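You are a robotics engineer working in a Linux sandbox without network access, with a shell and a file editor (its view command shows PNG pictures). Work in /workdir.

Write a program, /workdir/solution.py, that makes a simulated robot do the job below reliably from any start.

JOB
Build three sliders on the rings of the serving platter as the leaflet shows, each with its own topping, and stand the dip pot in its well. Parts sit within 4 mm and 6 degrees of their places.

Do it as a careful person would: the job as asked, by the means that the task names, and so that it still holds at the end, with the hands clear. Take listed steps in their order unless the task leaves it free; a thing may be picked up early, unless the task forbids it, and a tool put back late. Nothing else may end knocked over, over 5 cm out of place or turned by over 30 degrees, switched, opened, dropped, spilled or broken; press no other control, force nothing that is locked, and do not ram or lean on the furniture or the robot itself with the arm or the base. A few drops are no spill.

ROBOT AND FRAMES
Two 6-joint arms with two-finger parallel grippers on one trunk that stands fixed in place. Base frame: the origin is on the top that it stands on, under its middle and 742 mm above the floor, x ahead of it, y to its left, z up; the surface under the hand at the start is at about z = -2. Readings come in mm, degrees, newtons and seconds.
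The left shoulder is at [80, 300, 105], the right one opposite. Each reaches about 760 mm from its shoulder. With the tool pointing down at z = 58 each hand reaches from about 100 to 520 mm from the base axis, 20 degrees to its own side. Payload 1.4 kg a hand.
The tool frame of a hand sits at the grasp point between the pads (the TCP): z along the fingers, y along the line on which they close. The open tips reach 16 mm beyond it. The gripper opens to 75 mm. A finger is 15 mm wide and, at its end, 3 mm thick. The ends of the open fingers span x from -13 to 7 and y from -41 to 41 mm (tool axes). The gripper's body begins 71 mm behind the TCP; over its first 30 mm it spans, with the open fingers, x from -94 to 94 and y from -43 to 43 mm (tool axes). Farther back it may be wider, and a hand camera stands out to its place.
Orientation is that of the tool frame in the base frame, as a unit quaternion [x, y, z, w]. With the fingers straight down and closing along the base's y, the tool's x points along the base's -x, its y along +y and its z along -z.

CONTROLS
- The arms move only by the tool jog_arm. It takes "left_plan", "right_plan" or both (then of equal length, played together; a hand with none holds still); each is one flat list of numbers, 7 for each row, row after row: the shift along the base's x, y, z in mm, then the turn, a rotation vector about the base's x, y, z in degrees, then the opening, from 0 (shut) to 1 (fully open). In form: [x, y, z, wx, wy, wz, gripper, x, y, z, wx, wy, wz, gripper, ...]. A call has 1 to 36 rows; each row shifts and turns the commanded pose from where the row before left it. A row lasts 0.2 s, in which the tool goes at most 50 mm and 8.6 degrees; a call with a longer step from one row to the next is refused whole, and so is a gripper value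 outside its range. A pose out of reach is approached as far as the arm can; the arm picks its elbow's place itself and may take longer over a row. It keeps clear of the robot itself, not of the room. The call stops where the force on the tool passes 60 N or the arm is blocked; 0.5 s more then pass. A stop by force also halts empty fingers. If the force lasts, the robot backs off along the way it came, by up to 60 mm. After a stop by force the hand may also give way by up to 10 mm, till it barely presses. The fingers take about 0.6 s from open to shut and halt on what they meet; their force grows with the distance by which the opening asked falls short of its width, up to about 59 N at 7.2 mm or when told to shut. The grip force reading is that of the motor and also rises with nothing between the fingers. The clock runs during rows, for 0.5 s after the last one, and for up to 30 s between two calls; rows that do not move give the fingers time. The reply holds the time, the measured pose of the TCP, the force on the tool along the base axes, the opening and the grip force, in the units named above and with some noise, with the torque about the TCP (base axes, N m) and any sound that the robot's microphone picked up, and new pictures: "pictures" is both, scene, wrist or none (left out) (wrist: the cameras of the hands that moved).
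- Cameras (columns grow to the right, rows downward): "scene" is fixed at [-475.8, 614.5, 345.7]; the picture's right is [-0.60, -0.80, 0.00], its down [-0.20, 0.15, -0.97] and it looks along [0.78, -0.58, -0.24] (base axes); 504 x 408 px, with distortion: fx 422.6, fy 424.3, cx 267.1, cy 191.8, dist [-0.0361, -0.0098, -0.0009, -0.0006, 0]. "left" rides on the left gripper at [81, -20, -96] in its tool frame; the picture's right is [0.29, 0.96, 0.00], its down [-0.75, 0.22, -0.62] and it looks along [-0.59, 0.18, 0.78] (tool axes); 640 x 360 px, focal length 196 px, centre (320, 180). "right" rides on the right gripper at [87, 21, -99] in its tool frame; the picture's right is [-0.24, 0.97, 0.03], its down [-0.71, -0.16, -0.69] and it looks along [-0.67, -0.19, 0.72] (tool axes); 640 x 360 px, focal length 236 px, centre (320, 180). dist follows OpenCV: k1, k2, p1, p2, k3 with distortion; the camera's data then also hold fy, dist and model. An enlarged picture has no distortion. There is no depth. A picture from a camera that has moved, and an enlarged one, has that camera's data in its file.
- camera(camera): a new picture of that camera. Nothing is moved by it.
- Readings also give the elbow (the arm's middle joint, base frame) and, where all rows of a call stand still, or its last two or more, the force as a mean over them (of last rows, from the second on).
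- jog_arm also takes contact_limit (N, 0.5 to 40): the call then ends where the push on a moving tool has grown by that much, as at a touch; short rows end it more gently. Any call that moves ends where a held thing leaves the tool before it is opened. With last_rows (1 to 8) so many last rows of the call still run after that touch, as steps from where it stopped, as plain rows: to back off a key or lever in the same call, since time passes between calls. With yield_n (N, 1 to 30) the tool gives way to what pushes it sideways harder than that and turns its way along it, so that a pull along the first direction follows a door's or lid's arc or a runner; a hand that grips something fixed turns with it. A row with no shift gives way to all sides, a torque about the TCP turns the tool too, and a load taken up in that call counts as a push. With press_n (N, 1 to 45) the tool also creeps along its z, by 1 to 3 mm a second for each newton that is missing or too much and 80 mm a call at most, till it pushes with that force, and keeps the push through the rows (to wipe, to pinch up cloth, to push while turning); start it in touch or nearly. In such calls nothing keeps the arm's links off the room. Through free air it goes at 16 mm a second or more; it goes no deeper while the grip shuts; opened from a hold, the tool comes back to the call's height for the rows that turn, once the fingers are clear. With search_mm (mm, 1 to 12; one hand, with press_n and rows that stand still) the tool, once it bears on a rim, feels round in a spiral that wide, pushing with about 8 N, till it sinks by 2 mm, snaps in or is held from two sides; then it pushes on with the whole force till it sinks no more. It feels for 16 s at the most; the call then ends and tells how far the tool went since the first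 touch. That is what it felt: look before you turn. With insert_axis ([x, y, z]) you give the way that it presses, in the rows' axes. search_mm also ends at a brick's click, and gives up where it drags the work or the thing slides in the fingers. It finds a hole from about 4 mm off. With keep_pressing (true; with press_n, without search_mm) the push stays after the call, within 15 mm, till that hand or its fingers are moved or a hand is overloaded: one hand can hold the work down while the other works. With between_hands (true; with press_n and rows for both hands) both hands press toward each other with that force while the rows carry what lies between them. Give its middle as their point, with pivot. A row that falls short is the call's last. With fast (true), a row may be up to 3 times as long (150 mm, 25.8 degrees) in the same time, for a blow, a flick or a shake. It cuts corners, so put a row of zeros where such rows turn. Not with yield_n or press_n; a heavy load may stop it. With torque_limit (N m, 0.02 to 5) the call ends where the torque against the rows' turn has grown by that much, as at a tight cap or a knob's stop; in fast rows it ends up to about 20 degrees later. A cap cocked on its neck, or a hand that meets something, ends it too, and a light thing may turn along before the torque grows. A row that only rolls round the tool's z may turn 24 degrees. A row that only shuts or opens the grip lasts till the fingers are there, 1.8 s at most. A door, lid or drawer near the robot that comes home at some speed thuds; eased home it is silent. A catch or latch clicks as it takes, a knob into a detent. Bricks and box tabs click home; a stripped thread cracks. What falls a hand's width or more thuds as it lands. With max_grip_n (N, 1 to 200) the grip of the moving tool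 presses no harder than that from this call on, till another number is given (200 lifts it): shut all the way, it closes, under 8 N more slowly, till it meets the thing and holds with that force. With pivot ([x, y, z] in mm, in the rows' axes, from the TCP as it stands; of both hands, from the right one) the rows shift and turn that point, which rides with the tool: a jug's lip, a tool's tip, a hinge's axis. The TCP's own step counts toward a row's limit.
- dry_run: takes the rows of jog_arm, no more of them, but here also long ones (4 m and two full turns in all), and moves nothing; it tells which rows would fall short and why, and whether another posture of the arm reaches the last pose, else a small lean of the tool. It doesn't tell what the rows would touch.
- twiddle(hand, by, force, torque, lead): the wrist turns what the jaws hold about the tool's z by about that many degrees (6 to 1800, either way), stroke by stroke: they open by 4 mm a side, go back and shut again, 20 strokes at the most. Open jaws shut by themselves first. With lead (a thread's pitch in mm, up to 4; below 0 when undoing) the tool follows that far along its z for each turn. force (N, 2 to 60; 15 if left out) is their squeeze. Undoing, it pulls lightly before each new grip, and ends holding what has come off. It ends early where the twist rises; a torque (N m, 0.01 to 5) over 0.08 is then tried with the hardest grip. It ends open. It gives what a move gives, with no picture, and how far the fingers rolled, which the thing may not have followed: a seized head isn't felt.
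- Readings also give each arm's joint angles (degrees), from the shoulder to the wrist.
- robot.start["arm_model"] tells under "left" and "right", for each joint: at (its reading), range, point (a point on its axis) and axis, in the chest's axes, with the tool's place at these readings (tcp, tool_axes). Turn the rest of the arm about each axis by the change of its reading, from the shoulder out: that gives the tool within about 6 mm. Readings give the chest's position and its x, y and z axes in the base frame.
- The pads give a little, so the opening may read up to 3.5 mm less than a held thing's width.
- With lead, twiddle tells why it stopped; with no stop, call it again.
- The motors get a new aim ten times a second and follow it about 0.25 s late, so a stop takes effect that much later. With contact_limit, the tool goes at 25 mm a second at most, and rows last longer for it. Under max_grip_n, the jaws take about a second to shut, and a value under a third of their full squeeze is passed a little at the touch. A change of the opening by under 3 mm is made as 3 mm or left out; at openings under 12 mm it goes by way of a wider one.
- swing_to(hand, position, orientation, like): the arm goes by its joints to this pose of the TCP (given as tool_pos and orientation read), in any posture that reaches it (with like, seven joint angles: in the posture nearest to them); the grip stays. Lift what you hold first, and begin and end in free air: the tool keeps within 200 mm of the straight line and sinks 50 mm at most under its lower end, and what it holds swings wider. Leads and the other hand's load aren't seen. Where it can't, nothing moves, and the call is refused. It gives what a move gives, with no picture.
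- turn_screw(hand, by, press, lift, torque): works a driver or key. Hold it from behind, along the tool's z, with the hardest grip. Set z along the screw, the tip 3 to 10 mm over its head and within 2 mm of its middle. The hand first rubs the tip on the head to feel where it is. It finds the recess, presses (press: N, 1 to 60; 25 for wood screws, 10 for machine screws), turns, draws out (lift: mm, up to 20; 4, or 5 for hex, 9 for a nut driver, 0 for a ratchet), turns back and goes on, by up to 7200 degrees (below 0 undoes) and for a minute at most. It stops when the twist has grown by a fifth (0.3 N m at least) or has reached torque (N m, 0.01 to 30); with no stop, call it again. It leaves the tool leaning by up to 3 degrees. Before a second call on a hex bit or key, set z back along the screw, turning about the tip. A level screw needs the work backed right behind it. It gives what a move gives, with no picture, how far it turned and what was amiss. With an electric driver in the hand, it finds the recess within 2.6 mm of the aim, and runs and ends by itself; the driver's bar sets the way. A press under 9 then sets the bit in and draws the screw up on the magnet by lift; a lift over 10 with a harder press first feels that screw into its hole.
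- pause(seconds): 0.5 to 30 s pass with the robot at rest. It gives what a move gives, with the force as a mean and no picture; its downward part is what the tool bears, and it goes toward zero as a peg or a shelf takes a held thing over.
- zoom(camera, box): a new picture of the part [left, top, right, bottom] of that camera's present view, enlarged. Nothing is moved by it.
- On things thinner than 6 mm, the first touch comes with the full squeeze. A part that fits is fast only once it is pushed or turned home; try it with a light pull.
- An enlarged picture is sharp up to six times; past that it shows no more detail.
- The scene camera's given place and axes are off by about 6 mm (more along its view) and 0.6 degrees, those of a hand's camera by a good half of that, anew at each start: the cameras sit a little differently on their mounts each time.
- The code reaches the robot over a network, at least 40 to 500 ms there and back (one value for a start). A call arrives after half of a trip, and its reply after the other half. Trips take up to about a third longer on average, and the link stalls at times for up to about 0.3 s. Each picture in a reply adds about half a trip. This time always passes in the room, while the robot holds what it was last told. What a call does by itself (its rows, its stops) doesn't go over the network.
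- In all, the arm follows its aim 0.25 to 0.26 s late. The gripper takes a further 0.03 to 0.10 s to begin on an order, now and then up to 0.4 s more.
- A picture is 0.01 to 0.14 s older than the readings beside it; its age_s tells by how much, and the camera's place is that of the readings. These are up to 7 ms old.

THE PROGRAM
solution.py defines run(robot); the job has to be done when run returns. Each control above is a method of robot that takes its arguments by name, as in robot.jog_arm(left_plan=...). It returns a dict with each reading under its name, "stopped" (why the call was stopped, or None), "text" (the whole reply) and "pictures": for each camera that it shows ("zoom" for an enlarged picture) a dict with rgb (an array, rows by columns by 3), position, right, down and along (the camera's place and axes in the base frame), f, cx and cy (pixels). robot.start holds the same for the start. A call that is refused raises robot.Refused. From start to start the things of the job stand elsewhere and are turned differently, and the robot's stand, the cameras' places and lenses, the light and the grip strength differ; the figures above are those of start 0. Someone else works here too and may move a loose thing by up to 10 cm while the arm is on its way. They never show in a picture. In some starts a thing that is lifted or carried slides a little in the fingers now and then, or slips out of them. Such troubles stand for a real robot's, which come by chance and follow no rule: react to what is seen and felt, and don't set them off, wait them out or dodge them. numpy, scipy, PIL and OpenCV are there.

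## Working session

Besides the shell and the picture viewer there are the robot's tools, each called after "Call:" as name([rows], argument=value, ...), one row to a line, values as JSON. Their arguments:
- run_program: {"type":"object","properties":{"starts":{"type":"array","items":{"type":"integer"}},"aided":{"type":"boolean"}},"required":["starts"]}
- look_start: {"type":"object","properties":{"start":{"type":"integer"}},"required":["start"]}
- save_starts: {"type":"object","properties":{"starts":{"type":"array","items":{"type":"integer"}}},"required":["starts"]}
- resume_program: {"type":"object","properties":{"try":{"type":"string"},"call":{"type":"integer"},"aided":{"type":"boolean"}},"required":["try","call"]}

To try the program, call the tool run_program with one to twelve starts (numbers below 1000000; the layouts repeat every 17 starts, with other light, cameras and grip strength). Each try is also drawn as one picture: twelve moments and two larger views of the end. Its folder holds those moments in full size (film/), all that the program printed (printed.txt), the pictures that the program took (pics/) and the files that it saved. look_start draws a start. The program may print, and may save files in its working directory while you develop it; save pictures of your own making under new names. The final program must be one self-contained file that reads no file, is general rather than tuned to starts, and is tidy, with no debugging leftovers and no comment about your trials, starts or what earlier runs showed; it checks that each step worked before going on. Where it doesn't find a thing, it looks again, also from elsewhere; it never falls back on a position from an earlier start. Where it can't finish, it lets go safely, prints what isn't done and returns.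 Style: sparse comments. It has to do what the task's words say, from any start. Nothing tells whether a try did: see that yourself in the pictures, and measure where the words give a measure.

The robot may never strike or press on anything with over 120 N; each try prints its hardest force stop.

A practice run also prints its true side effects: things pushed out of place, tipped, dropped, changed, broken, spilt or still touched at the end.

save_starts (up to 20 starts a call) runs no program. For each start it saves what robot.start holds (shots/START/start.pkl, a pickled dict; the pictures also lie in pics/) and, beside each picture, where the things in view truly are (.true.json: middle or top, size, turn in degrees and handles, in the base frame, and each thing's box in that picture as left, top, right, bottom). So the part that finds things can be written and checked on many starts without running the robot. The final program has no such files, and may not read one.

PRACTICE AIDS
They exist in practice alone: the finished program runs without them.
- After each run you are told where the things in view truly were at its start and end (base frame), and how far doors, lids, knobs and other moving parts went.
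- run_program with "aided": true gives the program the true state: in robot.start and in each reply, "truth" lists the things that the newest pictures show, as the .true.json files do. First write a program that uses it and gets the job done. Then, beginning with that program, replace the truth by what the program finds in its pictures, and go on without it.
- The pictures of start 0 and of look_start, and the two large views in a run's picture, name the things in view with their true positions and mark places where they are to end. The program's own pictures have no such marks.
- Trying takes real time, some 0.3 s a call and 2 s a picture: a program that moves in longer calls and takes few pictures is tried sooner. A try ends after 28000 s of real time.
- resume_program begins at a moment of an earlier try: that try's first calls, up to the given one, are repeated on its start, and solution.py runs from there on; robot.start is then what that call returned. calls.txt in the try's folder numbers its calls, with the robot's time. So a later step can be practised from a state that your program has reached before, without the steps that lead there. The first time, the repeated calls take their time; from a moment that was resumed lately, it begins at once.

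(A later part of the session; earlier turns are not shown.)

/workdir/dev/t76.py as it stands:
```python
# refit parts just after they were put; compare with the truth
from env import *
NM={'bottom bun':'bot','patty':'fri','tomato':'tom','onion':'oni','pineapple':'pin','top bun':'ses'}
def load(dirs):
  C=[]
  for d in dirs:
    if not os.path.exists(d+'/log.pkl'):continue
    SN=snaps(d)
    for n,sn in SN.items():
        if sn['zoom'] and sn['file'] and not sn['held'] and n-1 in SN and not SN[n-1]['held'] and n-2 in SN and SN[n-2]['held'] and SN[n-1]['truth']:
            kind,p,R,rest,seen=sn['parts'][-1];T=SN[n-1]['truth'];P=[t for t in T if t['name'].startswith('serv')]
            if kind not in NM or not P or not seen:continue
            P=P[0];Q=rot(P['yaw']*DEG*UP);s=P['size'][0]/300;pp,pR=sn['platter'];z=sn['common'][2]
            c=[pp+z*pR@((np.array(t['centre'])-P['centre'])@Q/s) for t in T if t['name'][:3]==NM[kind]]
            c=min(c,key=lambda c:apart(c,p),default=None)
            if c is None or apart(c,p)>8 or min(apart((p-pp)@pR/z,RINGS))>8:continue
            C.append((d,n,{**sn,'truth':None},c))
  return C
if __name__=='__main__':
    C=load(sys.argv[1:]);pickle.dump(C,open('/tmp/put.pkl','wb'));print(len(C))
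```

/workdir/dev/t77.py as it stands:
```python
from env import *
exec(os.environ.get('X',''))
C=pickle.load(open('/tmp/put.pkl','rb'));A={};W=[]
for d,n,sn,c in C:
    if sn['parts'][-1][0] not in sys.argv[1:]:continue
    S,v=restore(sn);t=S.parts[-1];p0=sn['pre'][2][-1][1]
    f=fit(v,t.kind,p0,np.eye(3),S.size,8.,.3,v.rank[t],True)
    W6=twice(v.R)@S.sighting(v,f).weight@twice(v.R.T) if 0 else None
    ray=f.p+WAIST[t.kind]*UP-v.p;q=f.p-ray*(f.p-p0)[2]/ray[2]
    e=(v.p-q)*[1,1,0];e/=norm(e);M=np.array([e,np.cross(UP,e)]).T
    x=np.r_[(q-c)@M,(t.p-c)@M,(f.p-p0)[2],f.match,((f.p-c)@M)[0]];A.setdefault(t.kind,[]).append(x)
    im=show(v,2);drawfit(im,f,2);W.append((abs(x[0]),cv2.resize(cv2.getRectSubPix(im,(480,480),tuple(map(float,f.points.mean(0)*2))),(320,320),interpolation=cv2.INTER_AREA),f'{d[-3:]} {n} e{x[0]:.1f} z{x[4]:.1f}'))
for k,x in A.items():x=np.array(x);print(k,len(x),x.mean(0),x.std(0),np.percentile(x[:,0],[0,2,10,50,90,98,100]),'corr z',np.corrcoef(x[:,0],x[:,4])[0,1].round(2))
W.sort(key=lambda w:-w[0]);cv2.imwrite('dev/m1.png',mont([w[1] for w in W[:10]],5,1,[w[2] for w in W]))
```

View /workdir/dev/m1.png

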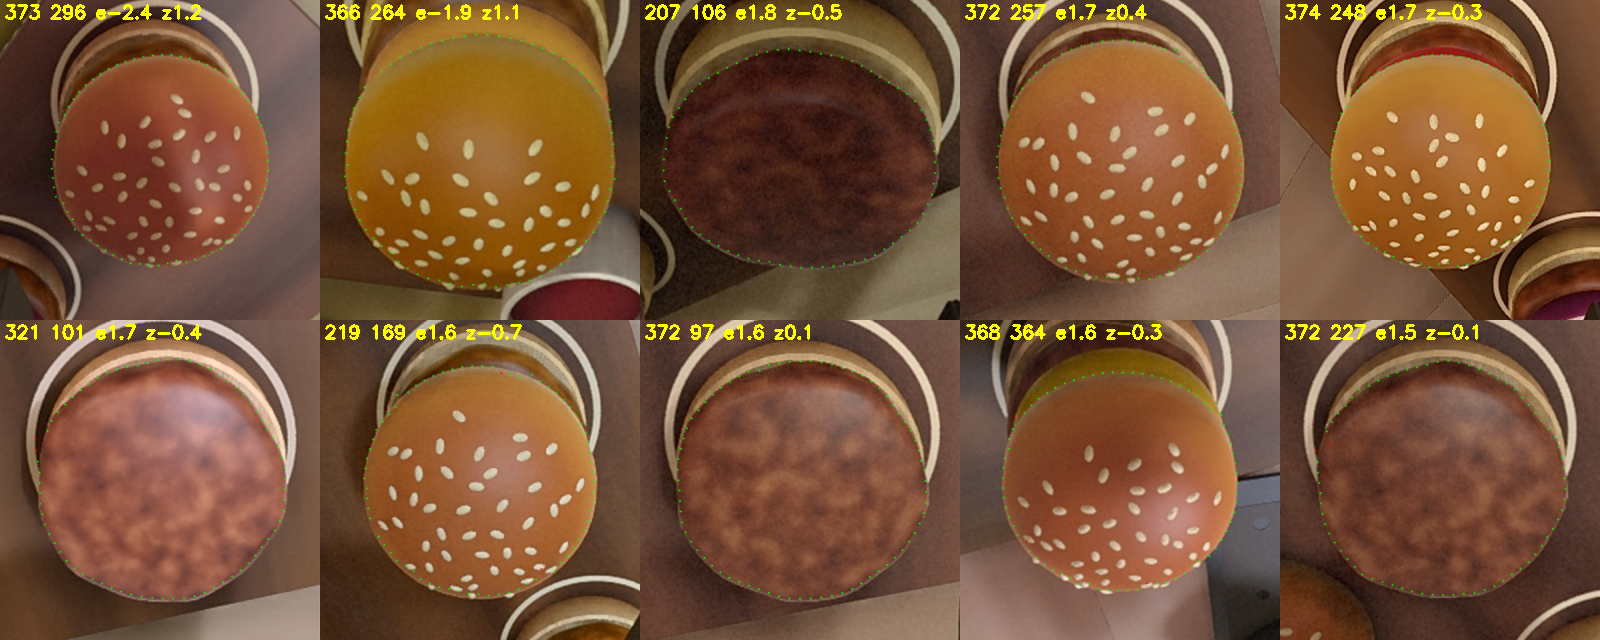

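```bash
cd /workdir && export OMP_NUM_THREADS=1 && grep -n "ray\[:2\]" dev/src/d_scene.py; python3 dev/t76.py runs/036* runs/042* runs/044*; python3 dev/t77.py tomato onion pineapple 'bottom bun' patty 'top bun'
```

```text
337:                ray[:2] *= 1 - 0.9 * RADIUS[bun.kind] / norm(ray[:2])
231
bottom bun 56 [-0.   -0.13  0.07 -0.11 -0.14  0.98 -0.11] [0.61 0.65 0.74 0.67 0.52 0.05 0.6 ] [-1.46 -1.23 -0.69 -0.13  0.85  1.26  1.5 ] corr z -0.32
patty 59 [0.25 0.01 0.25 0.02 0.29 0.99 0.44] [0.69 0.55 0.92 0.57 0.78 0.01 0.72] [-1.21 -0.84 -0.71  0.27  1.23  1.54  1.6 ] corr z -0.34
tomato 22 [-0.53  0.04  0.52 -0.15  0.82  0.93  0.09] [0.77 0.62 1.07 0.6  0.63 0.07 0.97] [-3.01 -2.31 -1.24 -0.52  0.35  0.64  0.76] corr z 0.08
onion 18 [ 0.   -0.08  0.46 -0.2  -0.24  0.98 -0.25] [0.63 0.54 0.59 0.52 0.44 0.03 0.47] [-1.21 -1.07 -0.7  -0.16  0.66  1.24  1.51] corr z -0.58
pineapple 18 [ 0.15 -0.08  0.63 -0.17  0.57  0.97  0.6 ] [0.7  0.43 0.72 0.47 0.65 0.04 0.82] [-1.   -0.97 -0.69  0.06  0.96  1.57  1.78] corr z -0.06
top bun 58 [ 0.21 -0.13  0.85 -0.29  0.64  0.98  0.67] [0.8  0.66 0.77 0.69 0.62 0.02 0.7 ] [-2.42 -1.83 -0.58  0.16  1.12  1.66  1.68] corr z -0.42
```

```bash
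cd /workdir && for d in dev/src_bak* dev/src; do echo "== $d"; grep -h "\.weight\|weight=" $d/d_scene.py | cut -c1-170; done; ls dev/*.py | tr '\n' ' '; grep -l "Replay\|replay" dev/*.py
```

```text
== dev/src_bak1
                               weight=solve(np.eye(6) + information @ noise, information))
                    weighted.append(sighting.weight @ rows[-1] / (1 + miss @ sighting.weight @ miss / 20))
== dev/src_bak10
                               weight=solve(np.eye(6) + information @ noise, information),
                    weighted.append(sighting.weight @ rows[-1] / (1 + miss @ sighting.weight @ miss / sighting.trust))
== dev/src_bak2
                               weight=solve(np.eye(6) + information @ noise, information))
                    weighted.append(sighting.weight @ rows[-1] / (1 + miss @ sighting.weight @ miss / 20))
== dev/src_bak3
                               weight=solve(np.eye(6) + information @ noise, information))
                    weighted.append(sighting.weight @ rows[-1] / (1 + miss @ sighting.weight @ miss / 20))
== dev/src_bak4
                               weight=solve(np.eye(6) + information @ noise, information))
                    weighted.append(sighting.weight @ rows[-1] / (1 + miss @ sighting.weight @ miss / 20))
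== dev/src_bak5
                               weight=solve(np.eye(6) + information @ noise, information),
                    weighted.append(sighting.weight @ rows[-1] / (1 + miss @ sighting.weight @ miss / sighting.trust))
== dev/src_bak6
                               weight=solve(np.eye(6) + information @ noise, information),
                    weighted.append(sighting.weight @ rows[-1] / (1 + miss @ sighting.weight @ miss / sighting.trust))
== dev/src_bak7
                               weight=solve(np.eye(6) + information @ noise, information),
                    weighted.append(sighting.weight @ rows[-1] / (1 + miss @ sighting.weight @ miss / sighting.trust))
== dev/src_bak8
                               weight=solve(np.eye(6) + information @ noise, information),
                    weighted.append(sighting.weight @ rows[-1] / (1 + miss @ sighting.weight @ miss / sighting.trust))
== dev/src_bak9
                               weight=solve(np.eye(6) + information @ noise, information),
                    weighted.append(sighting.weight @ rows[-1] / (1 + miss @ sighting.weight @ miss / sighting.trust))
== dev/src
                               weight=solve(np.eye(6) + information @ noise, information),
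                    weighted.append(sighting.weight @ rows[-1] / (1 + miss @ sighting.weight @ miss / sighting.trust))
dev/base.py dev/calls.py dev/ed.py dev/env.py dev/ev.py dev/final_v1.py dev/final_v2.py dev/fr.py dev/inject.py dev/inject_drag.py dev/inject_edge.py dev/inject_flip0.py dev/inject_old.py dev/kin.py dev/load.py dev/logger.py dev/mont.py dev/mv.py dev/ov.py dev/pl.py dev/pl2.py dev/pl3.py dev/pl4.py dev/pl5.py dev/pm.py dev/probe.py dev/probe_fric.py dev/probe_near.py dev/probe_pass.py dev/probe_soft.py dev/replay.py dev/survey.py dev/sv.py dev/t1.py dev/t10.py dev/t11.py dev/t12.py dev/t13.py dev/t14.py dev/t15.py dev/t16.py dev/t17.py dev/t18.py dev/t19.py dev/t2.py dev/t20.py dev/t21.py dev/t22.py dev/t23.py dev/t24.py dev/t25.py dev/t26.py dev/t27.py dev/t28.py dev/t29.py dev/t3.py dev/t30.py dev/t31.py dev/t32.py dev/t33.py dev/t34.py dev/t35.py dev/t36.py dev/t37.py dev/t4.py dev/t40.py dev/t41.py dev/t42.py dev/t43.py dev/t44.py dev/t45.py dev/t46.py dev/t47.py dev/t48.py dev/t49.py dev/t5.py dev/t50.py dev/t51.py dev/t52.py dev/t53.py dev/t54.py dev/t55.py dev/t56.py dev/t57.py dev/t58.py dev/t59.py dev/t6.py dev/t60.py dev/t61.py dev/t62.py dev/t63.py dev/t64.py dev/t65.py dev/t66.py dev/t67.py dev/t68.py dev/t69.py dev/t7.py dev/t70.py dev/t71.py dev/t72.py dev/t73.py dev/t74.py dev/t75.py dev/t76.py dev/t77.py dev/t8.py dev/t9.py dev/tips.py dev/tr.py dev/truth.py dev/v1_first_complete.py dev/vis.py 
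```

```bash
cd /workdir && ls dev/src && cat dev/mk.sh && cat dev/src/a_head.py dev/src/b_vision.py
```

```text
a_head.py
b_vision.py
c_arm.py
d_scene.py
e_plan.py
f_job.py
#!/bin/sh
# mk.sh -> solution.py with debug lines and logger; mk.sh final -> clean file
cd /workdir
if [ "$1" = final ]; then cat dev/src/*.py | grep -v '#D$' > solution.py; else cat dev/src/*.py dev/logger.py > solution.py; fi
if [ "$1" = inject ]; then cat dev/inject.py >> solution.py; fi
python3 -c "import ast;ast.parse(open('solution.py').read())"
"""Build three sliders on the serving platter and stand the dip pot in its well.

The hand cameras fit the outlines of the parts and the platter. All fits go into one
adjustment that finds the things, their common size and the errors of the arms together.
"""
from copy import copy
from itertools import combinations, product
from types import SimpleNamespace

import cv2
import numpy as np
from numpy.linalg import inv, norm, solve
from scipy.ndimage import gaussian_filter1d, median_filter
from scipy.optimize import least_squares, linear_sum_assignment
from scipy.spatial.transform import Rotation

DEG = np.pi / 180
UP = np.array([0., 0., 1.])
DOWN = np.diag([-1., 1., -1.])

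# Shapes in mm at nominal size, as (radius, height) from the foot up.
PROFILE = {
    'dip pot': [(21.5, 0), (23, 2), (26, 35), (25.2, 36)],
    'bottom bun': [(26.5, 0), (28.5, 2.5), (29, 6), (29, 14.5), (28.3, 16)],
    'patty': [(25, 0), (27.1, 2), (27.6, 5), (27.6, 9), (27.1, 12), (25, 14)],
    'tomato': [(24.8, 0), (25.8, 2), (25.8, 8), (24.8, 10)],
    'onion': [(23.8, 0), (24.8, 2), (24.8, 8), (23.8, 10)],
    'pineapple': [(26.5, 0), (27.2, 1.5), (27.2, 9.5), (26.5, 11)],
    'top bun': [(28.2, 0), (29, 2.5), (29, 8.5), (27.4, 14), (23.8, 19.2), (18.8, 23.2), (12, 26.2), (4, 28)],
}
KINDS = list(PROFILE)
# A part that lies upside down after a fall counts as a kind of its own, unless its two faces are alike.
OVERTURNED = {'overturned ' + kind: kind for kind in ('dip pot', 'bottom bun', 'top bun')}
PROFILE |= {name: [(r, PROFILE[kind][-1][1] - z) for r, z in PROFILE[kind][::-1]] for name, kind in OVERTURNED.items()}
HEIGHT = {kind: shape[-1][1] for kind, shape in PROFILE.items()}
RADIUS = {kind: max(shape)[0] for kind, shape in PROFILE.items()}
RIM = {'dip pot': (23.8, 35.3), 'bottom bun': (29, 14.4), 'tomato': (25.2, 10), 'onion': (22.6, 10),
       'pineapple': (26.5, 11), 'overturned dip pot': (21.9, 35.5), 'overturned bottom bun': (28.3, 15.2),
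       'overturned top bun': (28.4, 27.5)}
# The height at which a thing shows its roundest outline.
WAIST = {'ring': 0, 'dip pot': 34, 'bottom bun': 14, 'patty': 8, 'tomato': 8, 'onion': 8, 'pineapple': 8,
         'top bun': 12, 'overturned dip pot': 35, 'overturned bottom bun': 10, 'overturned top bun': 26}
SAUCE = (23.2, 29)
STACK_BASE = {'step': (28, 2.5), 'line': (28.6, 15.3)}
TRAY, TRAY_FLOOR, TRAY_RIM = np.array([162.5, 132.5, 0.]), 3.8, 12.

# Mean and spread of each kind's features in oddity().
LOOKS = {
    'dip pot': ([4.15, 0.71, 0.85, -2.87, -0.09, 0.03], [0.3, 0.05, 0.3, 0.3, 0.13, 0.1]),
    'bottom bun': ([5.1, 0.55, -0.38, -2.64, 0.06, -0.25], [0.22, 0.07, 0.33, 0.16, 0.15, 0.1]),
    'patty': ([4.45, 0.67, 0.5, -2.0, -0.42, 0.25], [0.26, 0.045, 0.25, 0.2, 0.18, 0.12]),
    'tomato': ([5.05, 0.73, 1.53, -2.05, -0.34, 0.46], [0.22, 0.075, 0.27, 0.25, 0.2, 0.22]),
    'onion': ([5.1, 0.29, 0.57, -2.54, -0.11, -0.05], [0.21, 0.11, 0.32, 0.43, 0.22, 0.1]),
    'pineapple': ([5.2, 0.72, -1.2, -1.15, -1.5, -0.09], [0.22, 0.07, 0.45, 0.24, 0.22, 0.14]),
    'top bun': ([4.77, 0.65, 0.54, -2.22, 1.45, -0.28], [0.25, 0.07, 0.35, 0.24, 0.38, 0.13]),
    'overturned dip pot': ([5.1, 0.23, -0.2, -3.2, -0.12, 0.01], [0.26, 0.1, 0.35, 0.3, 0.22, 0.08]),
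    'overturned bottom bun': ([4.95, 0.74, 0.1, -3.28, 0.0, -0.03], [0.22, 0.07, 0.35, 0.22, 0.15, 0.09]),
    'overturned top bun': ([5.13, 0.56, -0.45, -2.72, 0.16, -0.28], [0.22, 0.07, 0.35, 0.17, 0.17, 0.11]),
}

# The platter's frame lies in the middle of its top.
BOARD, BOARD_HEIGHT = np.array([150., 80., 0.]), 18.
RINGS, RING_RADIUS = np.array([[-98., -32, 0], [0, -32, 0], [98, -32, 0]]), 33.3
WELL, WELL_RADIUS, WELL_DEPTH = np.array([49., 45, 0]), 24.5, 6.

# The leaflet: the pot first, then these layers, each listed from the ring farthest from the well.
LAYERS = [['bottom bun'] * 3, ['patty'] * 3, ['tomato', 'onion', 'pineapple'], ['top bun'] * 3]
STEPS = [('dip pot', WELL - WELL_DEPTH * UP)] + [
    (layer[ring], RINGS[ring] + sum(HEIGHT[below[ring]] for below in LAYERS[:n]) * UP)
    for n, layer in enumerate(LAYERS) for ring in range(3)]
KIT = [kind for kind, _ in STEPS]

# Sections of a finger in the tool frame: z, least x, greatest x, thickness.
FINGER = [(16, -7, 4.3, 2.6), (-8, -27, 3.3, 8), (-20, -38, 5, 13), (-40, -70, 8, 20), (-50, -95, 9, 23),
          (-62, -95, 9, 25)]
PAD, TIPS = 0.7, np.array([0., 0., 16.])


def rot(v):
    return cv2.Rodrigues(np.array(v, float))[0]


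def rotvec(R):
    return cv2.Rodrigues(np.array(R, float))[0][:, 0]


def skew(v):
    return np.array([[0, -v[2], v[1]], [v[2], 0, -v[0]], [-v[1], v[0], 0]])


def lever(v):
    """Maps a small shift and turn at one point to those at a point v away."""
    M = np.eye(6)
    M[:3, 3:] = -skew(v)
    return M


def twice(R):
    M = np.zeros((6, 6))
    M[:3, :3] = M[3:, 3:] = R
    return M


def lean(axis):
    """The least rotation that takes the vertical to this axis."""
    v = np.cross(UP, axis)
    return rot(v / (norm(v) + 1e-12) * np.arctan2(norm(v), axis[2]))


def apart(a, b):
    return norm(a[..., :2] - b[..., :2], axis=-1)


def circle(radius, z, n):
    a = (np.arange(n) + 0.5) * 2 * np.pi / n
    e = np.column_stack([np.cos(a), np.sin(a), 0 * a])
    return e * radius + z * UP, np.cross(UP, e)


def either_way_up(kinds):
    return kinds + [name for name, kind in OVERTURNED.items() if kind in kinds]


def finger(width, side):
    return np.array([[[x, side * (width / 2 + PAD + y), z] for x, y in ((a, 0), (b, 0), (b, t), (a, t))]
                     for z, a, b, t in FINGER])


CLOUD = {kind: np.vstack([circle(r, z, 72)[0] for r, z in shape]) for kind, shape in PROFILE.items()}


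class Unfinished(Exception):
    pass


class View:
    """A hand camera's picture, with the camera's pose and a map of what hides what."""

    def __init__(self, picture):
        self.image = picture['rgb'].astype(np.float32)
        self.f, self.centre = picture['f'], np.array([picture['cx'], picture['cy']]) - 0.5
        self.p = np.array(picture['position'], float)
        self.R = rot(rotvec(np.column_stack([picture['right'], picture['down'], picture['along']])))
        self.cover = np.zeros(self.image.shape[:2], np.uint8)

    def project(self, X):
        d = (X - self.p) @ self.R
        return self.centre + self.f * d[..., :2] / np.maximum(d[..., 2:], 5.)

    def sample(self, u, image=None):
        u = np.float32(u)
        return cv2.remap(self.image if image is None else image, u[..., 0], u[..., 1], cv2.INTER_LINEAR,
                         borderMode=cv2.BORDER_REPLICATE)

    def sees(self, u, rank=200):
        u = np.float32(u)
        return cv2.remap(self.cover, u[..., 0], u[..., 1], cv2.INTER_NEAREST,
                         borderValue=255).reshape(u.shape[:-1]) <= rank

    def hide(self, X, rank):
        if ((X - self.p) @ self.R[:, 2]).min() > 10:
            hull = cv2.convexHull(np.int32(np.rint(self.project(X))))
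            cv2.fillConvexPoly(self.cover, hull, rank)
            cv2.polylines(self.cover, [hull], True, rank, int(self.f / 70))


def tones(rgb):
    v = np.log(rgb + 12)
    return np.stack([np.log(rgb.mean(-1) + 12), v[..., 0] - v[..., 1], v[..., 1] - v[..., 2]], -1)


def directions(rgb, faint):
    """Per pixel, the direction of its edge as a doubled angle, near unit length where the edge is not faint."""
    smooth = cv2.GaussianBlur(tones(rgb), (0, 0), 1) * np.float32([1, 2.5, 2.5])
    gx, gy = cv2.Sobel(smooth, -1, 1, 0) / 8, cv2.Sobel(smooth, -1, 0, 1) / 8
    a, b = (gx * gx - gy * gy).sum(-1), (2 * gx * gy).sum(-1)
    return np.dstack([a, b]) / (np.hypot(a, b) + faint ** 2)[..., None]


def circles(view, z, centre, half, radii, least):
    """Centres of round outlines on a level plane, best first."""
    cell = 2.
    t = np.arange(-half, half + 1, cell)
    X = np.stack(np.broadcast_arrays(centre[0] + t[None], centre[1] + t[:, None], z), -1)
    u = view.project(X)
    free = np.float32(view.sees(u))
    a, b = directions(view.sample(u), 0.03).transpose(2, 0, 1) * free
    n = int(max(radii) / cell) + 4
    y, x = np.mgrid[-n:n + 1, -n:n + 1] * cell
    angle, best = 2 * np.arctan2(y, x), 0
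    for radius in radii:
        k = np.exp(-0.5 * ((np.hypot(x, y) - radius) / 1.6) ** 2)
        k /= k.sum()
        score = cv2.filter2D(a, -1, k * np.cos(angle)) + cv2.filter2D(b, -1, k * np.sin(angle))
        best = np.maximum(best, score / np.maximum(cv2.filter2D(free, -1, k), 0.75))
    peaks = (best >= cv2.dilate(best, np.ones((19, 19)))) & (best > least)
    return X[peaks][np.argsort(-best[peaks])]


def outline(view, kind, p, R, size, resting):
    """Points, tangents and types of the edges that a thing shows, in its own frame."""
    eye = solve(R, view.p - p) / size
    if kind == 'ring':
        edges = [(*circle(RING_RADIUS, 0, 48), 'line')]
    elif kind == 'stack':
        near = circle(1, 0, 96)[0] @ eye > 0.3 * norm(eye[:2])
        edges = [(*np.array(circle(*arc, 96))[:, near], name) for name, arc in STACK_BASE.items()]
    elif kind == 'platter':
        P, T = circle(1, 0, 48)
        edges = [(c + RING_RADIUS * P, T, 'line') for c in RINGS] + [(WELL + WELL_RADIUS * P, T, 'wood')]
        corners = BOARD * [[-1, -1, 0], [1, -1, 0], [1, 1, 0], [-1, 1, 0]]
        for a, b in zip(corners, np.roll(corners, -1, 0)):
            t = np.linspace(0.04, 0.96, int(norm(b - a) / 12))[:, None]
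            edges.append((a + t * (b - a), (b - a) / 300 + 0 * t, 'wood'))
    else:
        P = CLOUD[kind]
        u = view.project(p + size * P @ R.T)
        hull = cv2.convexHull(np.float32(u), returnPoints=False)[:, 0]
        hull = np.r_[hull, hull[0]]
        way = np.r_[0, np.cumsum(norm(np.diff(u[hull], axis=0), axis=1))]
        t = (np.arange(72) / 72 + [[-0.006], [0], [0.006]]) % 1 * way[-1]
        before, here, after = np.stack([np.interp(t, way, P[hull, k]) for k in range(3)], -1)
        pale = {'bottom bun': here[:, 2] > 15, 'top bun': resting & (here[:, 2] < 7),
                'overturned top bun': here[:, 2] > 26}.get(kind, 'pot' in kind)
        edges = [(here, (after - before) / 2, np.where(pale, 'step', 'colour'))]
        if kind in RIM:
            radius, z = RIM[kind]
            Q, T = circle(radius, z, 64)
            shown = (Q[:, :2] @ eye[:2] > radius * (radius + 0.25 * norm(eye))) | (kind == 'onion')
            if kind == 'dip pot':
                drop = (eye[2] - SAUCE[1]) / max(eye[2] - z, 1)
                shown = norm((eye + (Q - eye) * drop)[:, :2], axis=1) < SAUCE[0]
                S = circle(*SAUCE, 64)[0]
                inside = norm((eye + (S - eye) / drop)[:, :2], axis=1) < radius
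                edges.append((S[inside], T[inside], 'colour'))
            edges.append((Q[shown], T[shown], 'step'))
    return (np.vstack([e[0] for e in edges]), np.vstack([e[1] for e in edges]),
            np.concatenate([np.full(len(e[0]), e[2]) for e in edges]))


def edge_strength(view, u, normal, types, step, count, width):
    """Edge strength across an outline, plain and as a share between 0 and 1."""
    at = u[:, None] + (np.arange(-count - 8, count + 9) * step[:, None])[..., None] * normal[:, None]
    side = (normal[:, ::-1] * [1, -1] * width[:, None])[:, None]
    strip = np.mean([view.sample(at + k * side) for k in (-1, -0.5, 0, 0.5, 1)], 0)
    mean = gaussian_filter1d(strip, 3, axis=1) + 12
    level = norm(mean, axis=2)
    change = 4 * gaussian_filter1d(strip, 1.6, axis=1, order=1)
    grey = (change * mean).sum(2) / level
    # Shadows change brightness alone, so food is outlined mostly by its change of hue.
    hue = np.maximum((change ** 2).sum(2) - grey ** 2, 0)
    edge = np.sqrt(9 * hue + (np.where(types == 'colour', 0.3, 1)[:, None] * grey) ** 2)
    light = gaussian_filter1d(strip.sum(2), 2, axis=1)
    flanks = np.roll(light, 8, 1), np.roll(light, -8, 1)
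    ridge = (light - sum(flanks) / 2) * (light - np.maximum(*flanks) > 0.5 * abs(flanks[0] - flanks[1]))
    plain = np.where((types == 'line')[:, None], ridge, edge)
    return plain[:, 8:-8], (plain ** 2 / (plain ** 2 + (0.25 * level) ** 2))[:, 8:-8]


def fit(view, kind, p, R, size, reach=4., tilt=1.5, rank=200, resting=False):
    """Moves a thing's outline onto the edges near it. Gives None if too little of it is in view."""
    p0, R0 = p, R
    axes, depth = lean(p - view.p), reach
    if resting:
        axes[:, :2], depth = np.eye(3, 2), 2.5
    prior = np.eye(6) / (tilt * DEG) ** 2
    prior[:3, :3] = inv(axes * np.array([reach, reach, 1.4 * depth]) ** 2 @ axes.T)
    prior[3:, 3:] += 1e6 * np.outer(R[:, 2], R[:, 2]) * (kind != 'platter')
    for stage, tolerance in enumerate([reach] + [3.] * (2 if tilt > 5 else 0) + [1.2 if resting else 2., 1.2, 0.8]):
        P, T, types = outline(view, kind, p, R, size, resting)
        X, T = p + size * P @ R.T, T @ R.T
        u, d = view.project(X), (X - view.p) @ view.R
        n = (view.project(X + T) - view.project(X - T))[:, ::-1] * [1, -1]
        n /= norm(n, axis=1)[:, None] + 1e-9
        shown = view.sees(u + 2.5 * n, rank) & view.sees(u - 2.5 * n, rank) & (d[:, 2] > 30)
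        if shown.sum() < 20:
            return None
        X, u, d, n, types = X[shown], u[shown], d[shown], n[shown], types[shown]
        g = np.column_stack([n, -(n * d[:, :2]).sum(1) / d[:, 2]]) * (view.f / d[:, 2:]) @ view.R.T
        px = norm(g, axis=1)
        step, count, rows = np.maximum(0.3 * px, 0.5), int(5 * tolerance + 4), np.arange(len(u))
        plain, share = edge_strength(view, u, n, types, step, count, 1.2 * px)
        if stage == 0:
            t = np.linspace(-reach, reach, 2 * int(reach) + 1)
            shifts = np.stack(np.meshgrid(t, t, np.linspace(-depth, depth, 7)), -1).reshape(-1, 3) @ axes.T
            k = np.clip(np.rint(shifts @ g.T / step).astype(int) + count, 0, 2 * count)
            p = p + shifts[np.argmax(share[rows, k].mean(1) - 0.02 * (shifts @ prior[:3, :3] * shifts).sum(1))]
            continue
        offset = np.arange(-count, count + 1) * step[:, None]
        limit = tolerance * np.maximum(px, 1.2)
        share[:, 1:-1] *= (plain[:, 1:-1] > plain[:, :-2]) & (plain[:, 1:-1] >= plain[:, 2:])
        k = 1 + (share * np.exp(-0.5 * (offset / limit[:, None] / 1.5) ** 2))[:, 1:-1].argmax(1)
        a, b, c = plain[rows, k - 1], plain[rows, k], plain[rows, k + 1]
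        found = offset[rows, k] + step * np.clip(0.5 * (a - c) / np.minimum(a - 2 * b + c, -1e-9), -1, 1)
        weight = share[rows, k] * np.where(types == 'wood', 0.15, 1) / (0.4 ** 2 + (0.35 * px) ** 2)
        J = np.hstack([g, np.cross(X - p, g)])
        pull, x = prior @ np.r_[p - p0, rotvec(R @ inv(R0))], np.zeros(6)
        for _ in range(5):
            w = weight / (1 + ((found - J @ x) / limit / 0.7) ** 2) ** 2
            information = J.T @ (w[:, None] * J)
            x = solve(information + prior, J.T @ (w * found) - pull)
        p, R = p + x[:3], rot(x[3:]) @ R
    on_edge = (abs(found - J @ x) < 1.3 * limit) & (share[rows, k] > 0.2)
    return SimpleNamespace(kind=kind, p=p, R=R, size=size, information=information, shown=shown.mean(),
                           points=u + found[:, None] * n, on_edge=on_edge,  #D
                           match=on_edge.mean(), evidence=share[rows, k] @ on_edge, resting=resting)


def fit_leaning(view, kind, p, R, size, rank=200):
    """The best fit for a part that may lean, begun from several leans about its top."""
    turns = [rot(np.array([x, y, 0]) * 9 * DEG) for x, y in ((0, 0), (1, 0), (-1, 0), (0, 1), (0, -1))]
    top = size * HEIGHT[kind] * R[:, 2]
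    fits = [fit(view, kind, p + top - turn @ top, turn @ R, size, 8., 10., rank) for turn in turns]
    return max(filter(None, fits), key=lambda found: found.evidence, default=None)


def oddity(view, found, rank=200):
    """How far the colour of a part's top and of its light and dark specks is from that of its kind, in spreads."""
    radii = np.arange(3, 20, 2.)
    z = {'dip pot': 32 + 0 * radii, 'top bun': 28 - radii ** 2 / 85}.get(found.kind, HEIGHT[found.kind] + 0 * radii)
    P = np.vstack([circle(r, h, int(3 * r))[0] for r, h in zip(radii, z)])
    u = view.project(found.p + found.size * P @ found.R.T)
    u = u[view.sees(u, rank)]
    if len(u) < 120:
        return np.inf
    rgb = view.sample(u[None])[0]
    ground, colour = median_filter(rgb, (7, 1)), np.median(rgb, 0)
    dark, light = np.log(abs(np.percentile((rgb - ground) / (ground[:, :1] + 12), [6, 94], 0)) + 0.02)
    vivid = norm(tones(colour)[1:])
    features = np.array([np.log(colour[0] + 12), vivid / (0.4 + vivid), np.arcsinh(colour @ [1, -2, 1] / 40),
                         dark[0], light[1:].mean() - dark[0], light[0] - light[1]])
    mean, spread = LOOKS[found.kind]
    return norm((features - mean) / spread)


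def likeness(view, found, rank=200):
    """Between 0 and 1: how well outline and colours agree with the kind that was fitted."""
    if found is None:
        return 0.
    shape = np.clip((found.match - 0.4) / 0.45, 0, 1)
    if found.kind == 'platter':
        return shape

    def band(radius, z):
        u = view.project(found.p + found.size * circle(radius, z, 48)[0] @ found.R.T)
        return np.median(tones(view.sample(u[None])[0]), 0)

    if found.kind == 'ring':
        return shape * (norm(band(18, 0) - band(41, 0)) < 0.4)
    if found.kind == 'dip pot':
        shape *= np.clip((band(8, 32)[1] - band(25, 33)[1]) / 0.45, 0.1, 1)
    return shape / (1 + (oddity(view, found, rank) / 4.2) ** 6)


def confirmed(view, found, rank=200):
    """Whether a thing is where it was expected. Unlike likeness(), this puts up with shadow and glare."""
    if found is None or found.match < 0.55:
        return False
    return found.kind == 'platter' or (found.match > 0.85 and found.shown > 0.6) or oddity(view, found, rank) < 5.5


def fingertips(views, width):
    """How far the camera sits from its stated place, from the open tips in views given in the tool frame."""
    view, edges = views[0], np.mean([directions(view.image, 0.05) for view in views], 0)
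    tips, seen, scores = [], [], []
    for side in (-1, 1):
        X = finger(width, side)[:2].reshape(-1, 3)
        u = view.project(X)
        hull = cv2.convexHull(np.float32(u), returnPoints=False)[:, 0]
        points, expected = [], []
        for a, b in zip(hull, np.roll(hull, -1)):
            if min(a, b) < 4:
                d = u[b] - u[a]
                count, angle = 16 if max(a, b) > 3 else int(norm(d) / 2) + 1, 2 * np.arctan2(-d[0], d[1])
                points += [u[a] + (i + 0.5) / count * d for i in range(count)]
                expected += [(np.cos(angle), np.sin(angle))] * count
        best = np.zeros(2)
        for t in (np.arange(-40., 41), np.linspace(-1, 1, 17)):
            shifts = best + np.stack(np.meshgrid(t, t), -1).reshape(-1, 2)
            score = (view.sample(np.array(points) + shifts[:, None], edges) * expected).sum(2).mean(1)
            best = shifts[score.argmax()]
        tips.append(X[:4].mean(0))
        seen.append(view.project(tips[-1]) + best)
        scores.append(score.max())
    result = least_squares(lambda d: (view.project(np.array(tips) - d) - seen).ravel(), np.zeros(3))
    print('      tip residual', result.fun, np.round(scores, 2).tolist())  #D
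    return result.x, min(scores) * (abs(result.fun).max() < 5 and norm(result.x) < 22)
```

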